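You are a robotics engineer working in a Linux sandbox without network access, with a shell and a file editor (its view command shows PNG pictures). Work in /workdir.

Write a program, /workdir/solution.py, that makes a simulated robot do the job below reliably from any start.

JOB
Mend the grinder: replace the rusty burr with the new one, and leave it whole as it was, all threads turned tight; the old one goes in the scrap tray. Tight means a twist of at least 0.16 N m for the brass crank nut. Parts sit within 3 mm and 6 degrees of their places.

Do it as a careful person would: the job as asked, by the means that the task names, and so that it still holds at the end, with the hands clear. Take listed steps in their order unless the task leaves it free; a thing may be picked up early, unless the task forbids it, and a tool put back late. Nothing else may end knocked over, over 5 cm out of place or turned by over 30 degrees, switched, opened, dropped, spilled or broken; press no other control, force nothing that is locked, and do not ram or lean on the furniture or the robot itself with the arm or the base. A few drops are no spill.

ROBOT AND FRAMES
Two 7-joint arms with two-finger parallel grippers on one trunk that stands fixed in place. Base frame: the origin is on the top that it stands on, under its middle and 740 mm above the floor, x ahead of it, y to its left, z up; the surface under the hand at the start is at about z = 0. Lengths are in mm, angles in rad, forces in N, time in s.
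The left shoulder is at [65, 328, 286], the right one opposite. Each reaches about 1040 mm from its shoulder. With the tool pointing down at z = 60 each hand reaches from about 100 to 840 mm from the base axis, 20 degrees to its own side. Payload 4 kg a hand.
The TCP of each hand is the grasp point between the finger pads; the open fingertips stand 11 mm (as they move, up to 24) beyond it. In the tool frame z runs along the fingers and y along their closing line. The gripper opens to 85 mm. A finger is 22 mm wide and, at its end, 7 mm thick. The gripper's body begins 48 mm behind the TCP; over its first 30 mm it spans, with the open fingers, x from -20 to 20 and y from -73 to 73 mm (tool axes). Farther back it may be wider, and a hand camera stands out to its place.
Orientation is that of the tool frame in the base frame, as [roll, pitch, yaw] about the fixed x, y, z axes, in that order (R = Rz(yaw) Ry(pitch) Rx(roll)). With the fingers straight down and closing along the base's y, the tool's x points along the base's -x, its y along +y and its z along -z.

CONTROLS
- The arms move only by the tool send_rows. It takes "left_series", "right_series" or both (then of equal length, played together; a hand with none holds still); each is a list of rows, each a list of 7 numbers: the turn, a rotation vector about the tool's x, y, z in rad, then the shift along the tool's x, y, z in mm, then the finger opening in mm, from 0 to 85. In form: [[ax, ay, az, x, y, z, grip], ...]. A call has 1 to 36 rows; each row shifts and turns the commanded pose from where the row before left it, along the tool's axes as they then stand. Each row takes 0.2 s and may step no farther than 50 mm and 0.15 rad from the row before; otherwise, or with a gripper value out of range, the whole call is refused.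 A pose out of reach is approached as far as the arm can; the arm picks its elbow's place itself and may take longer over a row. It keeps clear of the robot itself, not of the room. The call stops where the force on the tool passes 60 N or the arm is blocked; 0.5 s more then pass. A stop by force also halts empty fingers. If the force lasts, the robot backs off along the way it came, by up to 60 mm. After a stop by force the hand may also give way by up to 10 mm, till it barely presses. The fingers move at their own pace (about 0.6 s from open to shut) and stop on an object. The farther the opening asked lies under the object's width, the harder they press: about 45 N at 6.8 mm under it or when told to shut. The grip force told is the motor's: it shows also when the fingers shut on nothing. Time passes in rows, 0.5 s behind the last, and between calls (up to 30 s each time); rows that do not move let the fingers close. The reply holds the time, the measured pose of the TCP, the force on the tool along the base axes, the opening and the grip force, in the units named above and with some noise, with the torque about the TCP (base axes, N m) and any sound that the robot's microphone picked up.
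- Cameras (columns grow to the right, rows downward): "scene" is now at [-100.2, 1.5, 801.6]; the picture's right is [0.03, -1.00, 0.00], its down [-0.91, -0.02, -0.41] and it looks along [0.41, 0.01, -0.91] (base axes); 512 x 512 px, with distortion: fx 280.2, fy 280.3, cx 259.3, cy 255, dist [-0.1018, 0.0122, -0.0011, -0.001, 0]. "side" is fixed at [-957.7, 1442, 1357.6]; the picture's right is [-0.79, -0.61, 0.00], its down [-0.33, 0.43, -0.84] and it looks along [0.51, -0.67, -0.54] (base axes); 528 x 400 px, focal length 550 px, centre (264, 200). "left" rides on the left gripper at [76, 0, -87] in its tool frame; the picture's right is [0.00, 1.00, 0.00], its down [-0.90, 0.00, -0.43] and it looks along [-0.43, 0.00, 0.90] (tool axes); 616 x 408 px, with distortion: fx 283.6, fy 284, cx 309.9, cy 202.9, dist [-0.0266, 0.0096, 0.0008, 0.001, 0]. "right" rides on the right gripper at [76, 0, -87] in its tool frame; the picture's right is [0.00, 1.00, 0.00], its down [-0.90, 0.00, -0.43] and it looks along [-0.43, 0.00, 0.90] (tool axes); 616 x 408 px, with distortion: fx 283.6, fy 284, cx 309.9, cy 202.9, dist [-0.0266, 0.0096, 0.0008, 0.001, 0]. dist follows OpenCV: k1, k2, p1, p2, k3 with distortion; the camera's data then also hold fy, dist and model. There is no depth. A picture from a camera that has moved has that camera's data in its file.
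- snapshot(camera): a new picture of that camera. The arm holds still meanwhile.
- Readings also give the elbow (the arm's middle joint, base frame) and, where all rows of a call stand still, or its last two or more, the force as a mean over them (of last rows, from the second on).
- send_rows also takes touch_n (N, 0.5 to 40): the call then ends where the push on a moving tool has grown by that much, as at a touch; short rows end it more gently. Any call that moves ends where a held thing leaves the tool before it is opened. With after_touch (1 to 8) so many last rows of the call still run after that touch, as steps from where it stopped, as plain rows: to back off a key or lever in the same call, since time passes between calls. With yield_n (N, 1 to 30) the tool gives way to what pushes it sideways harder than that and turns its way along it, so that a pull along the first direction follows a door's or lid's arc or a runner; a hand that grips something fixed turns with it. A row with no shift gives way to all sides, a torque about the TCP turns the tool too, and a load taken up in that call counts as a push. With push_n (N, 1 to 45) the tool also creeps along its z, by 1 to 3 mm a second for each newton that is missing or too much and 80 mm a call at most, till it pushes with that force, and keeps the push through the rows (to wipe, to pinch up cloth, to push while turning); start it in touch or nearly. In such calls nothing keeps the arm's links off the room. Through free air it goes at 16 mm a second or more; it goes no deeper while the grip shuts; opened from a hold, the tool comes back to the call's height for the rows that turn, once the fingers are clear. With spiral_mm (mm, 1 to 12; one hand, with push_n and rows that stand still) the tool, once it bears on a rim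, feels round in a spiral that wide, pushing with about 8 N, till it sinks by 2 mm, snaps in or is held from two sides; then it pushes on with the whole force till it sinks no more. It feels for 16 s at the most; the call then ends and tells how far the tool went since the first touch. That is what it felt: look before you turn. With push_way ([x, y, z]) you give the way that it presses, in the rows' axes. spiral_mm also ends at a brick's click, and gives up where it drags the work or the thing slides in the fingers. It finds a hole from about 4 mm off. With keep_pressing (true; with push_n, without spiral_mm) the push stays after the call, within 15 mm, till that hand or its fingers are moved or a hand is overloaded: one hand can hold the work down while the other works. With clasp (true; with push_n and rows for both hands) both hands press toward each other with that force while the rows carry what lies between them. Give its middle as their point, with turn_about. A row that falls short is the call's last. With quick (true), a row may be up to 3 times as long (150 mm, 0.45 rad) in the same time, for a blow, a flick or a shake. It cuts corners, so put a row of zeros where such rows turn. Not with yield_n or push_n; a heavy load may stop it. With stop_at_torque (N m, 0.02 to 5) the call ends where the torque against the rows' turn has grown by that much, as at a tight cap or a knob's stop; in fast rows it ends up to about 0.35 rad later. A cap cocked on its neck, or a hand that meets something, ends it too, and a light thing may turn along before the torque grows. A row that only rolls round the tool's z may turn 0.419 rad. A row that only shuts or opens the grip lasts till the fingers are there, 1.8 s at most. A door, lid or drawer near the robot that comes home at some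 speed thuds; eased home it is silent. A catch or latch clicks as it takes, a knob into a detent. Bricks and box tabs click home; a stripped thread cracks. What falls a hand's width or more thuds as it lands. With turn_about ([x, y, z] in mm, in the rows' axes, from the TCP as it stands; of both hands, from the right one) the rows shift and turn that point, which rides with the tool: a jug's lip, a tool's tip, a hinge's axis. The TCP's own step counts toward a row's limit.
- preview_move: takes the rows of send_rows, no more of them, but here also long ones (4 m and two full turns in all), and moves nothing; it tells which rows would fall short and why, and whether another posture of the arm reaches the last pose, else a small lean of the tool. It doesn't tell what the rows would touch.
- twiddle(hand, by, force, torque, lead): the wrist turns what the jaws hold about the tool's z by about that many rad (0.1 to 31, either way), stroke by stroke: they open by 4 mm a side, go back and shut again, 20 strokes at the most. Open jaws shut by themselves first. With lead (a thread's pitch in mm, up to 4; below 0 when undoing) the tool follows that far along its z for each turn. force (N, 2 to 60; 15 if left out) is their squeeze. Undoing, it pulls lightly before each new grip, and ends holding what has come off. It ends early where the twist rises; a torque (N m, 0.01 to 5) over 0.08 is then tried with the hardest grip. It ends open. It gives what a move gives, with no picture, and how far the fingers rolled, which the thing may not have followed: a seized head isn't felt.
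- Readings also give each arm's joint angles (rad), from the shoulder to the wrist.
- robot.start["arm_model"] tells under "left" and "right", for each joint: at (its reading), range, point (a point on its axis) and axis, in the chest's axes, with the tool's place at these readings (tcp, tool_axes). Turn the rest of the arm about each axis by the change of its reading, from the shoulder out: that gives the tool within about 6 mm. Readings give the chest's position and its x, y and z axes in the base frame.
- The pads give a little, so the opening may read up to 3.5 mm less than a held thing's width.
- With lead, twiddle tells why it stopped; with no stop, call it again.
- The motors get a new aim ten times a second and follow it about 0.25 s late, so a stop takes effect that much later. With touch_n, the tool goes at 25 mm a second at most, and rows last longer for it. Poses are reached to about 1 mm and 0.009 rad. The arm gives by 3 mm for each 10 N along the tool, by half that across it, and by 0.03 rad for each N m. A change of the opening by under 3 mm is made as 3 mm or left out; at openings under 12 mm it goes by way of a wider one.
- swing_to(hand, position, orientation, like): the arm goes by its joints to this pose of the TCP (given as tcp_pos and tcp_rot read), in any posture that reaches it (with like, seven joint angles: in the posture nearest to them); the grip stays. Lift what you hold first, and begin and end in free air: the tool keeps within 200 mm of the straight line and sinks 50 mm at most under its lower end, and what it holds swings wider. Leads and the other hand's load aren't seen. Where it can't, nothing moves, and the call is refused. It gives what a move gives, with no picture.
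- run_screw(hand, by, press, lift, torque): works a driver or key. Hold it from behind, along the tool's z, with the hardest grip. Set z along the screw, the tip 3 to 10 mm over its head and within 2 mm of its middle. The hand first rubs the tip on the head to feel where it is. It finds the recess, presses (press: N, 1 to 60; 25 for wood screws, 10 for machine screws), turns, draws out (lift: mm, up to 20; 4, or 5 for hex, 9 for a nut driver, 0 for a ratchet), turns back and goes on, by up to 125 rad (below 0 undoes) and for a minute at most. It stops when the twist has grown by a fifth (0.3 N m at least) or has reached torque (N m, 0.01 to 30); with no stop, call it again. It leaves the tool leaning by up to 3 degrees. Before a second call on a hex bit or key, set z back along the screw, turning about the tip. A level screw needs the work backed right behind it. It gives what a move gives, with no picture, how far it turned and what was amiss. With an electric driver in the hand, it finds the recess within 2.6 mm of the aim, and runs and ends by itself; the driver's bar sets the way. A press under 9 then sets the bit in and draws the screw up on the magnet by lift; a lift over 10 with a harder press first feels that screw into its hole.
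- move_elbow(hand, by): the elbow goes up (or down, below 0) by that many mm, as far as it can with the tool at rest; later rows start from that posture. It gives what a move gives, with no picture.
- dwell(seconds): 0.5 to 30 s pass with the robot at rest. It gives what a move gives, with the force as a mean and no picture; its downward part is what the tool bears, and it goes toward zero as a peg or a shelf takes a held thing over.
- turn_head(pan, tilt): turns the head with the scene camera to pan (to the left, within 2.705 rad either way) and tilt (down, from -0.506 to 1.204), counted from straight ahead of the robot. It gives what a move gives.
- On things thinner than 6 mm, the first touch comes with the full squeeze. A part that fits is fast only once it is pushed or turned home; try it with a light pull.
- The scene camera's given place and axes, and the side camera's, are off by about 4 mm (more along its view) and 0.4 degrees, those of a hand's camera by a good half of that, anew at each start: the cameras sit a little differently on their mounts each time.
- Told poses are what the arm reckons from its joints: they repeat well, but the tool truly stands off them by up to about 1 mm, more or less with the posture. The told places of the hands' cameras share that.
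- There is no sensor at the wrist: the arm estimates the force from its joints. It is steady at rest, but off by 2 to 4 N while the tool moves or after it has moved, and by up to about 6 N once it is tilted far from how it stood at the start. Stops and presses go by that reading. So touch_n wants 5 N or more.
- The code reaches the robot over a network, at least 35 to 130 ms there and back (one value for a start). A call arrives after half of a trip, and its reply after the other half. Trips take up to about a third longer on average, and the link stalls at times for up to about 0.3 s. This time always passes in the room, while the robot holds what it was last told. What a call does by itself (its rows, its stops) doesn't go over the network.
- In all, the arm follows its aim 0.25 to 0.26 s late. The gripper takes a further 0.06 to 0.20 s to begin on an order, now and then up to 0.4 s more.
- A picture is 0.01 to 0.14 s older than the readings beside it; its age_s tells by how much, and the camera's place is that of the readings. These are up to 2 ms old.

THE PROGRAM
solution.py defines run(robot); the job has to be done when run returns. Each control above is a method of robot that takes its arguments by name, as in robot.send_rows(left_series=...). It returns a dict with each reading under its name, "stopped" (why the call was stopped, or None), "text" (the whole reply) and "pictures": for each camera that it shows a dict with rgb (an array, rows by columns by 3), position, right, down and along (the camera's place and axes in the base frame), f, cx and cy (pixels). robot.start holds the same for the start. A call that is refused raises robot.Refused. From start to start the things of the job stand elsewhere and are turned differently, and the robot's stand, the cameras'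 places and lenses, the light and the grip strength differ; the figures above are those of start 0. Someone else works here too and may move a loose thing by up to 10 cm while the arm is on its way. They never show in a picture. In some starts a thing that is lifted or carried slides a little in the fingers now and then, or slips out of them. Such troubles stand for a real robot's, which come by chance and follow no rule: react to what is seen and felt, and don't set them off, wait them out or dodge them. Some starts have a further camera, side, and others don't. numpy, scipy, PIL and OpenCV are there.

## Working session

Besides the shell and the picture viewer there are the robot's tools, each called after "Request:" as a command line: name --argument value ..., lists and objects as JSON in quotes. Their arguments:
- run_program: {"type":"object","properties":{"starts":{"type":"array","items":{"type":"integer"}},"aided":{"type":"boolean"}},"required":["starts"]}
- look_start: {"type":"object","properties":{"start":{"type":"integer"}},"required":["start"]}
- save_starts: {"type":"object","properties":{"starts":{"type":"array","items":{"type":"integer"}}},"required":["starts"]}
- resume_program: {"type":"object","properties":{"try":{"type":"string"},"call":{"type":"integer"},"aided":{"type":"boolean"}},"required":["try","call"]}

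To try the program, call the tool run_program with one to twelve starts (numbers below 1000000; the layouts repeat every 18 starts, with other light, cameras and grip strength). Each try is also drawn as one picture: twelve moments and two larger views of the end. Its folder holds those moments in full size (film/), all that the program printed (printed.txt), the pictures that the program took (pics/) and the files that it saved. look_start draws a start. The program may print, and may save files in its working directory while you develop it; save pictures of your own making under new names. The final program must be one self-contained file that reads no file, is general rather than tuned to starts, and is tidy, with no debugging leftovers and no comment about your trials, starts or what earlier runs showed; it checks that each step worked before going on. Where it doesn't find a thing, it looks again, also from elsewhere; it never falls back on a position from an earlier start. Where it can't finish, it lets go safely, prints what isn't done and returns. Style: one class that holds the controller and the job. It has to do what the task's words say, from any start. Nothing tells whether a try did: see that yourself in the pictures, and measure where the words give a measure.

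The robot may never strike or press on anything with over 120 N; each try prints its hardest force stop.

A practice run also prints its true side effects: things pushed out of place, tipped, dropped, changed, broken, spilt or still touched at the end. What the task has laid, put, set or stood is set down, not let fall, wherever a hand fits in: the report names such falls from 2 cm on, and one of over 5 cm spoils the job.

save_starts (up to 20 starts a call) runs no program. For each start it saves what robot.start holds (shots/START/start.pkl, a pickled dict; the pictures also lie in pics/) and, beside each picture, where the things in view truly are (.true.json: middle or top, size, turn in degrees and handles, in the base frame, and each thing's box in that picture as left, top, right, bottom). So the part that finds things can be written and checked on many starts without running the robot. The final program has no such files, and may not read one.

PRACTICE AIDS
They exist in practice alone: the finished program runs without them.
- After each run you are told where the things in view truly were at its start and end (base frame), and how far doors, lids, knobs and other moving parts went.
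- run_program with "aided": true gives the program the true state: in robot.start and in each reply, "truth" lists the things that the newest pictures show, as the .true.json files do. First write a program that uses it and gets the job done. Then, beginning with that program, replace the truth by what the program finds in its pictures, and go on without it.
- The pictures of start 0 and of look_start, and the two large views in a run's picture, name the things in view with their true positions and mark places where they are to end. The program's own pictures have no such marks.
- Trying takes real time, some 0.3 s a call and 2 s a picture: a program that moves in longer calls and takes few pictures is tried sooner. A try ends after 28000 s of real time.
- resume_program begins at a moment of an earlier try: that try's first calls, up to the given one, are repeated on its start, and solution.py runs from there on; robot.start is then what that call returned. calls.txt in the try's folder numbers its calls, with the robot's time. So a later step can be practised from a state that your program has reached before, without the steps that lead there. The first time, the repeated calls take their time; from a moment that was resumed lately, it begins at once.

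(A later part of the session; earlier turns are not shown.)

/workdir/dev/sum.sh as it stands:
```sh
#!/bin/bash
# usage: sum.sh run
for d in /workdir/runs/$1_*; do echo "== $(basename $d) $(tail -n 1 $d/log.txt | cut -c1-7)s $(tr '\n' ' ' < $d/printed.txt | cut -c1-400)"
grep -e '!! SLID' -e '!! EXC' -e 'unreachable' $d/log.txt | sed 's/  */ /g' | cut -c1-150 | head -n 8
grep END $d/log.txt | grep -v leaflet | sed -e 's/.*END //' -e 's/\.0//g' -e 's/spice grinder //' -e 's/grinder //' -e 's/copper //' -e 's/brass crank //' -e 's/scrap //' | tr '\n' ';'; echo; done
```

Request:
run_program --starts '[1,4,5,7,10,12,13,14,15,17]' --aided true

```text
start 1: the program ran to its end; ended at 686 s after 421 calls; force stops 0; side effects: none; picture: runs/029_start1/film.png
truly, at the start (base frame, mm): spice grinder body middle [476.0, -102.0, 86.0], turned 13.0 degrees; new burr middle [267.0, 9.0, 11.0], turned -152.0 degrees; copper hopper middle [476.0, -102.0, 105.0], turned 13.0 degrees; grinder crank middle [513.0, -94.0, 162.0], turned 13.0 degrees; brass crank nut middle [476.0, -102.0, 166.0], turned 13.0 degrees; rusty burr middle [476.0, -102.0, 86.0], turned 13.0 degrees; scrap tray top [734.0, -197.0, 4.0], turned -17.0 degrees
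truly, at the end (base frame, mm): spice grinder body middle [476.0, -102.0, 86.0], turned 13.0 degrees; new burr middle [477.0, -102.0, 86.0], turned -44.0 degrees; copper hopper middle [477.0, -102.0, 105.0], turned 14.0 degrees; grinder crank middle [513.0, -94.0, 162.0], turned 13.0 degrees; brass crank nut middle [476.0, -102.0, 166.0], turned 107.0 degrees; rusty burr middle [737.0, -190.0, 15.0], turned -15.0 degrees; scrap tray top [734.0, -197.0, 4.0], turned -17.0 degrees
Setback: the arm finds no way to its aim.
Setback: the old burr has slipped out of the fingers.
Setback: the new burr does not sit in the fingers as it should.
The grinder is mended.

start 4: the program ran to its end; ended at 657 s after 447 calls; force stops 0; side effects: none; picture: runs/029_start4/film.png
truly, at the start (base frame, mm): spice grinder body middle [537.0, -209.0, 86.0], turned -3.0 degrees; new burr middle [491.0, -90.0, 11.0], turned -62.0 degrees; copper hopper middle [537.0, -209.0, 105.0], turned -3.0 degrees; grinder crank middle [575.0, -211.0, 162.0], turned -3.0 degrees; brass crank nut middle [537.0, -209.0, 166.0], turned -3.0 degrees; rusty burr middle [537.0, -209.0, 86.0], turned -3.0 degrees; scrap tray top [825.0, -56.0, 4.0], turned 8.0 degrees; spice grinder leaflet middle [730.0, 181.0, 133.0], turned 6.0 degrees; scrap tray middle [825.0, -56.0, 11.0], turned 8.0 degrees
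truly, at the end (base frame, mm): spice grinder body middle [537.0, -209.0, 86.0], turned -3.0 degrees; new burr middle [491.0, -90.0, 11.0], turned -62.0 degrees; copper hopper middle [537.0, -209.0, 105.0], turned -3.0 degrees; grinder crank middle [575.0, -211.0, 162.0], turned -3.0 degrees; brass crank nut middle [354.0, 31.0, 8.0], turned -18.0 degrees; rusty burr middle [537.0, -209.0, 86.0], turned -3.0 degrees; scrap tray top [825.0, -56.0, 4.0], turned 8.0 degrees
Setback: the nut has slipped out of the fingers.
Setback: the nut does not stay in its place.
Setback: the nut does not stay in its place.
Setback: the nut does not stay in its place.
Setback: the nut does not stay in its place.
Setback: the nut does not stay in its place.
Setback: the nut does not stay in its place.
Stopped: the nut does not stay in its place. Not done: taking off the nut, taking off the crank, taking off the hopper, taking off the old burr, fitting the new burr, fitting the hopper, fitting the crank, fitting the nut.

start 5: the program ran to its end; ended at 653 s after 403 calls; force stops 0; side effects: none; picture: runs/029_start5/film.png
truly, at the start (base frame, mm): spice grinder body middle [628.0, -125.0, 86.0], turned 13.0 degrees; new burr middle [695.0, 25.0, 11.0], turned 155.0 degrees; copper hopper middle [628.0, -125.0, 105.0], turned 13.0 degrees; grinder crank middle [665.0, -116.0, 162.0], turned 13.0 degrees; brass crank nut middle [628.0, -125.0, 166.0], turned 13.0 degrees; scrap tray top [807.0, -100.0, 4.0], turned 11.0 degrees
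truly, at the end (base frame, mm): spice grinder body middle [628.0, -125.0, 86.0], turned 13.0 degrees; new burr middle [628.0, -124.0, 86.0], turned -95.0 degrees; copper hopper middle [627.0, -124.0, 105.0], turned 41.0 degrees; grinder crank middle [665.0, -116.0, 162.0], turned 13.0 degrees; brass crank nut middle [628.0, -125.0, 166.0], turned 94.0 degrees; rusty burr middle [809.0, -95.0, 15.0], turned 13.0 degrees; scrap tray top [807.0, -100.0, 4.0], turned 11.0 degrees
The grinder is mended.

start 7: the program ran to its end; ended at 672 s after 389 calls; force stops 0; side effects: none; picture: runs/029_start7/film.png
truly, at the start (base frame, mm): spice grinder body middle [449.0, -68.0, 86.0], turned 1.0 degrees; new burr middle [608.0, 46.0, 11.0], turned 41.0 degrees; copper hopper middle [449.0, -68.0, 105.0], turned 1.0 degrees; grinder crank middle [487.0, -67.0, 162.0], turned 1.0 degrees; brass crank nut middle [449.0, -68.0, 166.0], turned 1.0 degrees; rusty burr middle [449.0, -68.0, 86.0], turned 1.0 degrees; scrap tray top [677.0, -192.0, 4.0], turned 39.0 degrees; scrap tray middle [677.0, -192.0, 11.0], turned 39.0 degrees
truly, at the end (base frame, mm): spice grinder body middle [449.0, -68.0, 86.0], turned 1.0 degrees; new burr middle [449.0, -68.0, 86.0], turned -89.0 degrees; copper hopper middle [449.0, -68.0, 105.0], turned 1.0 degrees; grinder crank middle [487.0, -67.0, 162.0], turned 1.0 degrees; brass crank nut middle [449.0, -68.0, 166.0], turned 74.0 degrees; rusty burr middle [682.0, -193.0, 15.0], turned -29.0 degrees; scrap tray top [677.0, -192.0, 4.0], turned 39.0 degrees
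Setback: the arm finds no way to its aim.
The grinder is mended.

start 10: the program ran to its end; ended at 226 s after 147 calls; force stops 0; side effects: none; picture: runs/029_start10/film.png
truly, at the start (base frame, mm): spice grinder body middle [694.0, -185.0, 86.0], turned -12.0 degrees; new burr middle [532.0, -42.0, 11.0], turned -3.0 degrees; copper hopper middle [694.0, -185.0, 105.0], turned -12.0 degrees; grinder crank middle [731.0, -193.0, 162.0], turned -12.0 degrees; brass crank nut middle [694.0, -185.0, 166.0], turned -12.0 degrees; scrap tray top [915.0, -80.0, 4.0], turned -22.0 degrees
truly, at the end (base frame, mm): spice grinder body middle [694.0, -185.0, 86.0], turned -12.0 degrees; new burr middle [532.0, -42.0, 11.0], turned -3.0 degrees; copper hopper middle [694.0, -185.0, 105.0], turned -12.0 degrees; grinder crank middle [731.0, -193.0, 162.0], turned -12.0 degrees; brass crank nut middle [511.0, -214.0, 8.0], turned 115.0 degrees; rusty burr middle [694.0, -185.0, 86.0], turned -12.0 degrees; scrap tray top [915.0, -80.0, 4.0], turned -22.0 degrees
Setback: the arm finds no way to its aim.
Setback: the arm finds no way to its aim.
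Setback: the arm finds no way to its aim.
Setback: the arm finds no way to its aim.
Setback: the arm finds no way to its aim.
Setback: the arm finds no way to its aim.
Setback: the arm finds no way to its aim.
Stopped: the arm finds no way to its aim. Not done: taking off the crank, taking off the hopper, taking off the old burr, fitting the new burr, fitting the hopper, fitting the crank, fitting the nut.

start 12: the program ran to its end; ended at 820 s after 470 calls; force stops 0; side effects: sm burr old was dropped, not set down; picture: runs/029_start12/film.png
truly, at the start (base frame, mm): spice grinder body middle [562.0, -32.0, 86.0], turned 58.0 degrees; new burr middle [413.0, 87.0, 11.0], turned 80.0 degrees; copper hopper middle [562.0, -32.0, 105.0], turned 58.0 degrees; grinder crank middle [582.0, 0.0, 162.0], turned 58.0 degrees; brass crank nut middle [562.0, -32.0, 166.0], turned 58.0 degrees; rusty burr middle [562.0, -32.0, 86.0], turned 58.0 degrees; scrap tray top [803.0, -92.0, 4.0], turned 35.0 degrees
truly, at the end (base frame, mm): spice grinder body middle [562.0, -32.0, 86.0], turned 58.0 degrees; new burr middle [413.0, 87.0, 11.0], turned 80.0 degrees; copper hopper middle [540.0, -324.0, 33.0], turned 28.0 degrees; grinder crank middle [674.0, -236.0, 20.0], turned -170.0 degrees; brass crank nut middle [510.0, -205.0, 8.0], turned 107.0 degrees; rusty burr middle [804.0, -67.0, 15.0], turned 63.0 degrees; scrap tray top [803.0, -92.0, 4.0], turned 36.0 degrees
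Setback: the old burr has slipped out of the fingers.
Setback: the old burr does not stay in its place.
Setback: the old burr does not stay in its place.
Setback: the old burr does not stay in its place.
Setback: the old burr does not stay in its place.
Setback: the old burr does not stay in its place.
Setback: the old burr does not stay in its place.
Stopped: the old burr does not stay in its place. Not done: taking off the old burr, fitting the new burr, fitting the hopper, fitting the crank, fitting the nut.

start 13: the program ran to its end; ended at 676 s after 390 calls; force stops 0; side effects: none; picture: runs/029_start13/film.png
truly, at the start (base frame, mm): spice grinder body middle [591.0, -3.0, 86.0], turned -37.0 degrees; new burr middle [366.0, -82.0, 11.0], turned 32.0 degrees; copper hopper middle [591.0, -3.0, 105.0], turned -37.0 degrees; grinder crank middle [621.0, -26.0, 162.0], turned -37.0 degrees; brass crank nut middle [591.0, -3.0, 166.0], turned -37.0 degrees; scrap tray top [802.0, -142.0, 4.0], turned 94.0 degrees
truly, at the end (base frame, mm): spice grinder body middle [591.0, -3.0, 86.0], turned -37.0 degrees; new burr middle [591.0, -2.0, 86.0], turned -22.0 degrees; copper hopper middle [591.0, -3.0, 105.0], turned -44.0 degrees; grinder crank middle [621.0, -26.0, 162.0], turned -37.0 degrees; brass crank nut middle [591.0, -3.0, 166.0], turned 44.0 degrees; rusty burr middle [807.0, -146.0, 15.0], turned -147.0 degrees; scrap tray top [802.0, -142.0, 4.0], turned 94.0 degrees
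The grinder is mended.

start 14: the program ran to its end; ended at 1823 s after 1221 calls; force stops 0; side effects: none; picture: runs/029_start14/film.png
truly, at the start (base frame, mm): spice grinder body middle [245.0, 66.0, 86.0], turned -65.0 degrees; new burr middle [162.0, 206.0, 11.0], turned 7.0 degrees; copper hopper middle [245.0, 66.0, 105.0], turned -65.0 degrees; grinder crank middle [261.0, 31.0, 162.0], turned -65.0 degrees; brass crank nut middle [245.0, 66.0, 166.0], turned -65.0 degrees; rusty burr middle [245.0, 66.0, 86.0], turned -65.0 degrees; scrap tray top [313.0, -183.0, 4.0], turned -93.0 degrees; spice grinder leaflet middle [565.0, -216.0, 133.0], turned -89.0 degrees; scrap tray middle [313.0, -183.0, 11.0], turned -93.0 degrees
truly, at the end (base frame, mm): spice grinder body middle [245.0, 66.0, 86.0], turned -65.0 degrees; new burr middle [245.0, 66.0, 86.0], turned -163.0 degrees; copper hopper middle [245.0, 66.0, 105.0], turned -84.0 degrees; grinder crank middle [578.0, 194.0, 12.0], turned 180.0 degrees; brass crank nut middle [448.0, 111.0, 8.0], turned 36.0 degrees; rusty burr middle [324.0, -185.0, 15.0], turned 70.0 degrees; scrap tray top [313.0, -183.0, 4.0], turned -93.0 degrees
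Setback: the crank has slipped out of the fingers.
Setback: the crank does not stay in its place.
Setback: the arm fell short of its aim.
Setback: the crank does not stay in its place.
Setback: the crank does not stay in its place.
Setback: the crank does not stay in its place.
Setback: the crank does not stay in its place.
Stopped: the crank does not stay in its place. Not done: fitting the crank, fitting the nut.

start 15: the program ran to its end; ended at 679 s after 419 calls; force stops 0; side effects: none; picture: runs/029_start15/film.png
truly, at the start (base frame, mm): spice grinder body middle [617.0, 143.0, 86.0], turned 172.0 degrees; new burr middle [730.0, -99.0, 11.0], turned -74.0 degrees; copper hopper middle [617.0, 143.0, 105.0], turned 172.0 degrees; grinder crank middle [579.0, 148.0, 162.0], turned 172.0 degrees; brass crank nut middle [617.0, 143.0, 166.0], turned 172.0 degrees; rusty burr middle [617.0, 143.0, 86.0], turned 172.0 degrees; scrap tray top [433.0, 102.0, 4.0], turned 145.0 degrees; spice grinder leaflet middle [428.0, -198.0, 133.0], turned -163.0 degrees; scrap tray middle [433.0, 102.0, 11.0], turned 145.0 degrees
truly, at the end (base frame, mm): spice grinder body middle [617.0, 142.0, 86.0], turned 172.0 degrees; new burr middle [617.0, 142.0, 86.0], turned 25.0 degrees; copper hopper middle [616.0, 143.0, 105.0], turned 170.0 degrees; grinder crank middle [579.0, 148.0, 162.0], turned 172.0 degrees; brass crank nut middle [617.0, 142.0, 166.0], turned -95.0 degrees; rusty burr middle [434.0, 106.0, 15.0], turned -171.0 degrees; scrap tray top [433.0, 102.0, 4.0], turned 145.0 degrees; spice grinder leaflet middle [428.0, -198.0, 133.0], turned -163.0 degrees
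Setback: the hopper has slipped out of the fingers.
The grinder is mended.

start 17: the program ran to its end; ended at 703 s after 433 calls; force stops 0; side effects: none; picture: runs/029_start17/film.png
truly, at the start (base frame, mm): spice grinder body middle [544.0, -137.0, 86.0], turned 56.0 degrees; new burr middle [395.0, 109.0, 11.0], turned -134.0 degrees; copper hopper middle [544.0, -137.0, 105.0], turned 56.0 degrees; grinder crank middle [565.0, -105.0, 162.0], turned 56.0 degrees; brass crank nut middle [544.0, -137.0, 166.0], turned 56.0 degrees; rusty burr middle [544.0, -137.0, 86.0], turned 56.0 degrees; scrap tray top [757.0, 5.0, 4.0], turned -30.0 degrees; spice grinder leaflet middle [746.0, 251.0, 133.0], turned 17.0 degrees
truly, at the end (base frame, mm): spice grinder body middle [544.0, -137.0, 86.0], turned 56.0 degrees; new burr middle [544.0, -138.0, 86.0], turned -44.0 degrees; copper hopper middle [543.0, -138.0, 105.0], turned 57.0 degrees; grinder crank middle [565.0, -105.0, 162.0], turned 56.0 degrees; brass crank nut middle [544.0, -137.0, 166.0], turned 153.0 degrees; rusty burr middle [760.0, 10.0, 15.0], turned 56.0 degrees; scrap tray top [757.0, 5.0, 4.0], turned -30.0 degrees
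The grinder is mended.
```

```bash
cd /workdir && dev/sum.sh 029
```

```text
== 029_start1  685.9 s Setback: the arm finds no way to its aim. Setback: the old burr has slipped out of the fingers. Setback: the new burr does not sit in the fingers as it should. The grinder is mended. 
 212.1 ! unreachable [501.9 -97.2 221. ] [122.1 230. 73. ]
 212.1 ! unreachable [501.9 -97.2 240. ] [122.1 230. 73. ]
 212.1 ! unreachable [501.9 -97.2 270. ] [122.1 230. 73. ]
 212.1 ! unreachable [501.9 -97.2 300. ] [122.1 230. 73. ]
 304.5 !! SLID old burr [-6.9 -0.4 17.8] -> [-54. -1.7 77.4] true [476.0, -102.0, 86.0] 6.0 0
body [476, -102, 86] 13 0;new burr [477, -102, 86] -44 0;hopper [477, -102, 105] 14 0;crank [513, -94, 162] 13 4;nut [476, -102, 166] 107 0;rusty burr [737, -190, 15] -15 0;tray [734, -197, 11] -17 0;
== 029_start10  226.2 s Setback: the arm finds no way to its aim. Setback: the arm finds no way to its aim. Setback: the arm finds no way to its aim. Setback: the arm finds no way to its aim. Setback: the arm finds no way to its aim. Setback: the arm finds no way to its aim. Setback: the arm finds no way to its aim. Stopped: the arm finds no way to its aim. Not done: taking off the crank, taking off the hopper, taking of
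 196.5 ! unreachable [ 511.7 -214.4 222.7] [ 720.7 -191.5 222.7]
 196.5 ! unreachable [ 511.7 -214.4 240. ] [ 720.7 -191.5 222.7]
 205.1 ! unreachable [ 511.7 -213.9 240.5] [ 720.7 -191.5 222.7]
 205.1 ! unreachable [ 511.7 -213.9 270. ] [ 720.7 -191.5 222.7]
 207.9 ! unreachable [ 511.4 -214.1 240.7] [ 720.7 -191.5 222.7]
 207.9 ! unreachable [ 511.4 -214.1 270. ] [ 720.7 -191.5 222.7]
 210.7 ! unreachable [ 511.4 -214.1 240.7] [ 720.7 -191.5 222.7]
 210.7 ! unreachable [ 511.4 -214.1 270. ] [ 720.7 -191.5 222.7]
body [694, -185, 86] -12 0;new burr [532, -42, 11] -3 0;hopper [694, -185, 105] -12 0;crank [731, -193, 162] -12 4;nut [511, -214, 8] 115 0;tray [915, -80, 11] -22 0;rusty burr [694, -185, 86] -12 0;
== 029_start12  819.6 s Setback: the old burr has slipped out of the fingers. Setback: the old burr does not stay in its place. Setback: the old burr does not stay in its place. Setback: the old burr does not stay in its place. Setback: the old burr does not stay in its place. Setback: the old burr does not stay in its place. Setback: the old burr does not stay in its place. Stopped: the old burr does not stay in its pla
 374.7 !! SLID old burr [-6.4 -0.3 17.6] -> [-9.1 0.3 22.1] true [805.0, -91.0, 118.0] -45.0 2
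 376.0 !! SLID old burr [-9.1 0.3 22.1] -> [-79.6 -20.6 81.1] true [804.0, -67.0, 15.0] 63.0 180
body [562, -32, 86] 58 0;new burr [413, 87, 11] 80 0;hopper [540, -324, 33] 28 0;crank [674, -236, 20] -170 0;nut [510, -205, 8] 107 0;rusty burr [804, -67, 15] 63 180;tray [803, -92, 11] 36 0;
== 029_start13  676.2 s The grinder is mended. 
body [591, -3, 86] -37 0;new burr [591, -2, 86] -22 0;hopper [591, -3, 105] -44 0;crank [621, -26, 162] -37 4;nut [591, -3, 166] 44 0;tray [802, -142, 11] 94 0;rusty burr [807, -146, 15] -147 0;
== 029_start14 1823.1 s Setback: the crank has slipped out of the fingers. Setback: the crank does not stay in its place. Setback: the arm fell short of its aim. Setback: the crank does not stay in its place. Setback: the crank does not stay in its place. Setback: the crank does not stay in its place. Setback: the crank does not stay in its place. Stopped: the crank does not stay in its place. Not done: fitting the crank
 468.6 !! SLID crank [-14.6 0.1 6.3] -> [ 45.9 43.6 214.5] true [577.0, 193.0, 12.0] 176.0 96
 692.0 ! unreachable [ 169.9 -160.2 270. ] [ 170. -330. 270.]
 829.4 ! unreachable [340.1 179.7 270. ] [340. 10. 270.]
 829.4 ! unreachable [340.1 179.7 300. ] [340. 10. 270.]
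 870.9 ! unreachable [340.1 180. 270. ] [340. 10. 270.]
 870.9 ! unreachable [340.1 180. 300. ] [340. 10. 270.]
 870.9 ! unreachable [340.1 180. 350. ] [340. 10. 270.]
 870.9 ! unreachable [340.1 180. 400. ] [340. 10. 270.]
body [245, 66, 86] -65 0;new burr [245, 66, 86] -163 0;hopper [245, 66, 105] -84 0;crank [578, 194, 12] 180 90;nut [448, 111, 8] 36 0;rusty burr [324, -185, 15] 70 0;tray [313, -183, 11] -93 0;
== 029_start15  678.9 s Setback: the hopper has slipped out of the fingers. The grinder is mended. 
 251.3 !! SLID hopper [-1.9 -0. 33.8] -> [-2.1 -0.6 76.3] true [617.0, 143.0, 105.0] 175.0 0
body [617, 142, 86] 172 0;new burr [617, 142, 86] 25 0;hopper [616, 143, 105] 170 0;crank [579, 148, 162] 172 4;nut [617, 142, 166] -95 0;rusty burr [434, 106, 15] -171 0;tray [433, 102, 11] 145 0;
== 029_start17  702.6 s The grinder is mended. 
body [544, -137, 86] 56 0;new burr [544, -138, 86] -44 0;hopper [543, -138, 105] 57 0;crank [565, -105, 162] 56 4;nut [544, -137, 166] 153 0;rusty burr [760, 10, 15] 56 0;tray [757, 5, 11] -30 0;
== 029_start4  657.0 s Setback: the nut has slipped out of the fingers. Setback: the nut does not stay in its place. Setback: the nut does not stay in its place. Setback: the nut does not stay in its place. Setback: the nut does not stay in its place. Setback: the nut does not stay in its place. Setback: the nut does not stay in its place. Stopped: the nut does not stay in its place. Not done: taking off the nut, taking
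 174.0 !! SLID nut [ 0.5 0.8 17.8] -> [ 0.1 -26.7 134.2] true [354.0, 31.0, 8.0] -18.0 180
body [537, -209, 86] -3 0;new burr [491, -90, 11] -62 0;hopper [537, -209, 105] -3 0;crank [575, -211, 162] -3 4;nut [354, 31, 8] -18 180;rusty burr [537, -209, 86] -3 0;tray [825, -56, 11] 8 0;
== 029_start5  652.6 s The grinder is mended. 
body [628, -125, 86] 13 0;new burr [628, -124, 86] -95 0;hopper [627, -124, 105] 41 0;crank [665, -116, 162] 13 4;nut [628, -125, 166] 94 0;tray [807, -100, 11] 11 0;rusty burr [809, -95, 15] 13 0;
== 029_start7  671.7 s Setback: the arm finds no way to its aim. The grinder is mended. 
 268.7 ! unreachable [449.9 -68. 253.3] [119.7 229.9 117.2]
 268.7 ! unreachable [449.9 -68. 270. ] [119.7 229.9 117.2]
 268.7 ! unreachable [449.9 -68. 300. ] [119.7 229.9 117.2]
body [449, -68, 86] 1 0;new burr [449, -68, 86] -89 0;hopper [449, -68, 105] 1 0;crank [487, -67, 162] 1 4;nut [449, -68, 166] 74 0;rusty burr [682, -193, 15] -29 0;tray [677, -192, 11] 39 0;
```

```bash
cd /workdir && wc -l src/*.py && cat build.sh && cat src/head.py src/geom.py src/models.py
```

```text
  242 src/find.py
   34 src/geom.py
   70 src/head.py
  357 src/job.py
   57 src/models.py
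  219 src/motion.py
    4 src/tail.py
  222 src/vision.py
 1205 total
#!/bin/bash
cd /workdir
cat src/head.py src/geom.py src/models.py src/vision.py src/motion.py src/find.py src/job.py > solution.py
if [ "$1" = dev ]; then
python3 - >> solution.py <<'PY'
import re
s=open('/workdir/src/find.py').read()+open('/workdir/src/job.py').read()
skip='look places cell map_table seat record hiders lock grasp_pose clear_height upright run persist lose roll regrip free_place fit_hold'.split()
print('\n\nDEV_METHODS =',[n for n in re.findall(r'\n    def (\w+)\(self',s) if n not in skip]+['travel'])
PY
cat dev/log.py >> solution.py; [ -n "$2" ] && cat "$2" >> solution.py
else cat src/tail.py >> solution.py; fi
python3 -c "import solution"
"""Replace the rusty burr of a spice grinder with the new one, and put the grinder together again.

Lengths are in mm and angles in rad. A pose is a 4 x 4 matrix in the base frame; the origin of a
thing lies on its axis, at its foot.
"""
from types import SimpleNamespace

import cv2
import numpy as np
from numpy.linalg import inv, norm
from scipy.ndimage import maximum_filter1d
from scipy.optimize import least_squares
from scipy.spatial import ConvexHull
from scipy.spatial.transform import Rotation


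UP = np.array([0.0, 0.0, 1.0])
DOWN = np.diag([-1.0, 1.0, -1.0, 1.0])


class Mender:
    """The controller and the job."""

    class Setback(Exception):
        """A step went wrong, but may be tried again."""

    class NoWay(Setback):
        """The arm cannot get to a pose, and has not moved."""

    class Failed(Exception):
        """The job cannot go on."""

    UPPER_ARM, FOREARM, HAND = 420.8, 314.3, 309.6
    REST = [0.15, 0.0, 0.0, 1.2, 0.0, 1.94, 1.57]
    SHAFT_TOP, PITCH, TURNS, TIGHT = 172.0, 1.25, 6.0, 0.16
    CLEAR = 270.0

    # The height of each part's foot on the grinder, and the height where it first has to fit.
    SEAT = {'old burr': 75.0, 'new burr': 75.0, 'hopper': 72.0, 'crank': 145.0, 'nut': 158.0}
    ENTRY = {'new burr': 172.0, 'hopper': 88.0, 'crank': 172.0, 'nut': 172.0}

    # The hand leans to take a burr, as the shaft would meet its palm.
    BURR_GRIP = SimpleNamespace(lean=0.675, tcp=(5.3, 0, 29.5), wide=62, shut=36, width=43.6)
    GRIPS = {
        'nut': SimpleNamespace(lean=0.0, tcp=(0, 0, 25.5), wide=50, shut=20, width=29.6),
        'crank': SimpleNamespace(lean=0.0, tcp=(25.5, 0, 25.0), wide=34, shut=0, width=13.0),
        'hopper': SimpleNamespace(lean=0.0, tcp=(0, 0, 67.0), wide=80, shut=51, width=58.0),
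        'old burr': BURR_GRIP, 'new burr': BURR_GRIP,
    }

    # Balls that cover the hand and its cameras: x, y, z in the tool frame, and radius.
    HAND_BALLS = np.array([
        [0, 30, 5, 16], [0, -30, 5, 16], [0, 50, -35, 24], [0, -50, -35, 24], [0, 42, -65, 30], [0, -42, -65, 30],
        [0, 0, -95, 45], [0, 0, -145, 48], [0, 0, -200, 48], [0, 0, -255, 52], [0, 0, -310, 58],
        [80, 0, -95, 28], [60, 25, -165, 32], [60, -25, -165, 32]], float)

    def __init__(self, robot):
        self.robot = robot
        self.readings = dict(robot.start)
        self.shapes = self.build_shapes()
        self.hand = self.shoulder = self.aim = None
        self.opening = 85.0
        self.mount = np.eye(4)
        self.wood = self.table = self.bare = self.inland = None
        self.at = {}
        self.fitted = {name: self.pose(self.SEAT[name] * UP) for name in ('old burr', 'hopper', 'crank', 'nut')}
        self.crank_yaw = None
        self.held = self.hold = self.lost = None
        self.awkward = []

    # ------------------------------------------------------------------ geometry

    @staticmethod
    def pose(place=(0, 0, 0), turn=(0, 0, 0)):
        matrix = np.eye(4)
        matrix[:3, :3] = Rotation.from_rotvec(turn).as_matrix()
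        matrix[:3, 3] = place
        return matrix

    @staticmethod
    def apply(pose, points):
        return np.asarray(points, float) @ pose[:3, :3].T + pose[:3, 3]

    @staticmethod
    def yaw_of(pose):
        return np.arctan2(pose[1, 0], pose[0, 0])

    @staticmethod
    def wrap(angle):
        return (angle + np.pi) % (2 * np.pi) - np.pi

    @staticmethod
    def ring(radius, z, x=0.0, y=0.0, count=48):
        angle = np.arange(count) * 2 * np.pi / count
        return np.column_stack([x + radius * np.cos(angle), y + radius * np.sin(angle), np.full(count, z)])

    @staticmethod
    def grid(*axes):
        return np.stack(np.meshgrid(*axes, indexing='ij'), -1).reshape(-1, len(axes)).astype(float)

    @staticmethod
    def ramp(value, zero, one):
        return np.clip((value - zero) / (one - zero), 0, 1)

    def build_shapes(self):
        """Each thing as convex solids, closed lines on its upper faces, and probes of its colours."""
        ring, grid = self.ring, self.grid

        def lathe(*profile, x=0.0):
            return np.vstack([ring(radius, z, x) for radius, z in profile])

        def rounded(half_x, half_y, radius, z):
            corner = ring(radius, z, count=24)
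            return corner + np.sign(corner.round(6)) * [half_x - radius, half_y - radius, 0]

        def shape(solids, lines, probes, halo=None, turns=1, period=2 * np.pi, more=()):
            bulk = solids + list(more)
            return SimpleNamespace(solids=solids, lines=lines, probes=probes, halo=halo, bulk=bulk,
                                   faces=[np.unique(ConvexHull(solid).equations.round(3), axis=0) for solid in bulk],
                                   yaws=np.arange(turns) * period / turns)

        def on_page(along, up):
            points = grid(along, up)
            return np.column_stack([points[:, 0], 150 * points[:, 1] - 96, 265 * points[:, 1]])

        burr = [lathe((21.5, 0), (22, 0.6), (22, 12.5), (11, 22))], [ring(5.5, 21.5)]
        return {
            'body': shape(
                [grid([-60, 60], [-60, 60], [66, 70.7])],
                [ring(3.35, 74.4, x, y, 16) for x, y in grid([-48, 48], [-48, 48])],
                [('dark', ring(54, 72, count=16)), ('dark', ring(42, 72, count=12))], (50, 135), 30, np.pi / 2,
                [np.vstack([grid([-68, 68], [-68, 68], [0, 14]), grid([-60, 60], [-60, 60], [72])]),
                 lathe((5, 72), (5, self.SHAFT_TOP))]),
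            'nut': shape(
                [lathe((14.6, 5.1), (15.1, 5.7), (15.1, 14.4), (14.6, 15))], [ring(4.55, 14.8)],
                [('brass', ring(8, 10, count=10))], (10, 24)),
            'crank': shape(
                [lathe((11.5, 0.5), (11.5, 12.7)), grid([8, 72], [-6.5, 6.5], [0.5, 5]),
                 lathe((7, 10), (12, 17), (12, 32), (10.5, 36.5), (7, 39.3), (3, 40), x=72.5)], [ring(4.6, 12.7)],
                [('dark', ring(7, 8, count=8)), ('brass', ring(6, 28, 72, count=8)),
                 ('dark', grid(np.arange(14, 40, 5), [-3, 3], [5])), ('no dark', ring(23, 6, count=12)[2:11])], turns=48),
            'hopper': shape(
                [lathe((26.4, 0.3), (26.4, 22), (19, 36)), lathe((19, 40), (29, 54.5), (29.1, 66))], [ring(25.9, 66)],
                [('copper', np.vstack([ring(16, z, count=8) for z in (15, 33, 52)]))], (33, 54)),
            'new burr': shape(*burr, [('steel', ring(14, 13, count=12))], (11, 34)),
            'old burr': shape(*burr, [('rust', ring(14, 13, count=12))], (11, 34)),
            'tray': shape(
                [np.vstack([rounded(62, 47, 10, 0), rounded(65, 50, 12, 20)])], [],
                [('red', ring(38, 10, count=12)), ('red', grid(np.linspace(-56, 56, 5), np.linspace(-41, 41, 4), [14])),
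                 ('no red', np.vstack([grid([-76, 76], [-40, 0, 40], [11]), grid([-52, 0, 52], [-61, 61], [11])]))],
                turns=12, period=np.pi),
            'leaflet': shape(
                [np.vstack([grid([-210, 210], [-96, 96], [0]), grid([-210, 210], [54], [265])])], [],
                [('no wood', ring(60, 30, count=8)), ('paper', on_page(np.linspace(-195, 195, 9), np.linspace(0.06, 0.94, 6))),
                 ('no paper', np.vstack([on_page([-235, 235], np.linspace(0.1, 0.9, 5)),
                                         on_page(np.linspace(-190, 190, 7), [-0.07, 1.08])])),
                 ('no wood', grid(np.linspace(-200, 200, 5), np.linspace(-85, 85, 4), [0])),
                 ('no paper', grid(np.linspace(-200, 200, 9), [-118], [0]))], turns=36),
            'idle hand': shape([grid([-95, 95], [-80, 80], [-330, 15])], [], []),
        }
```

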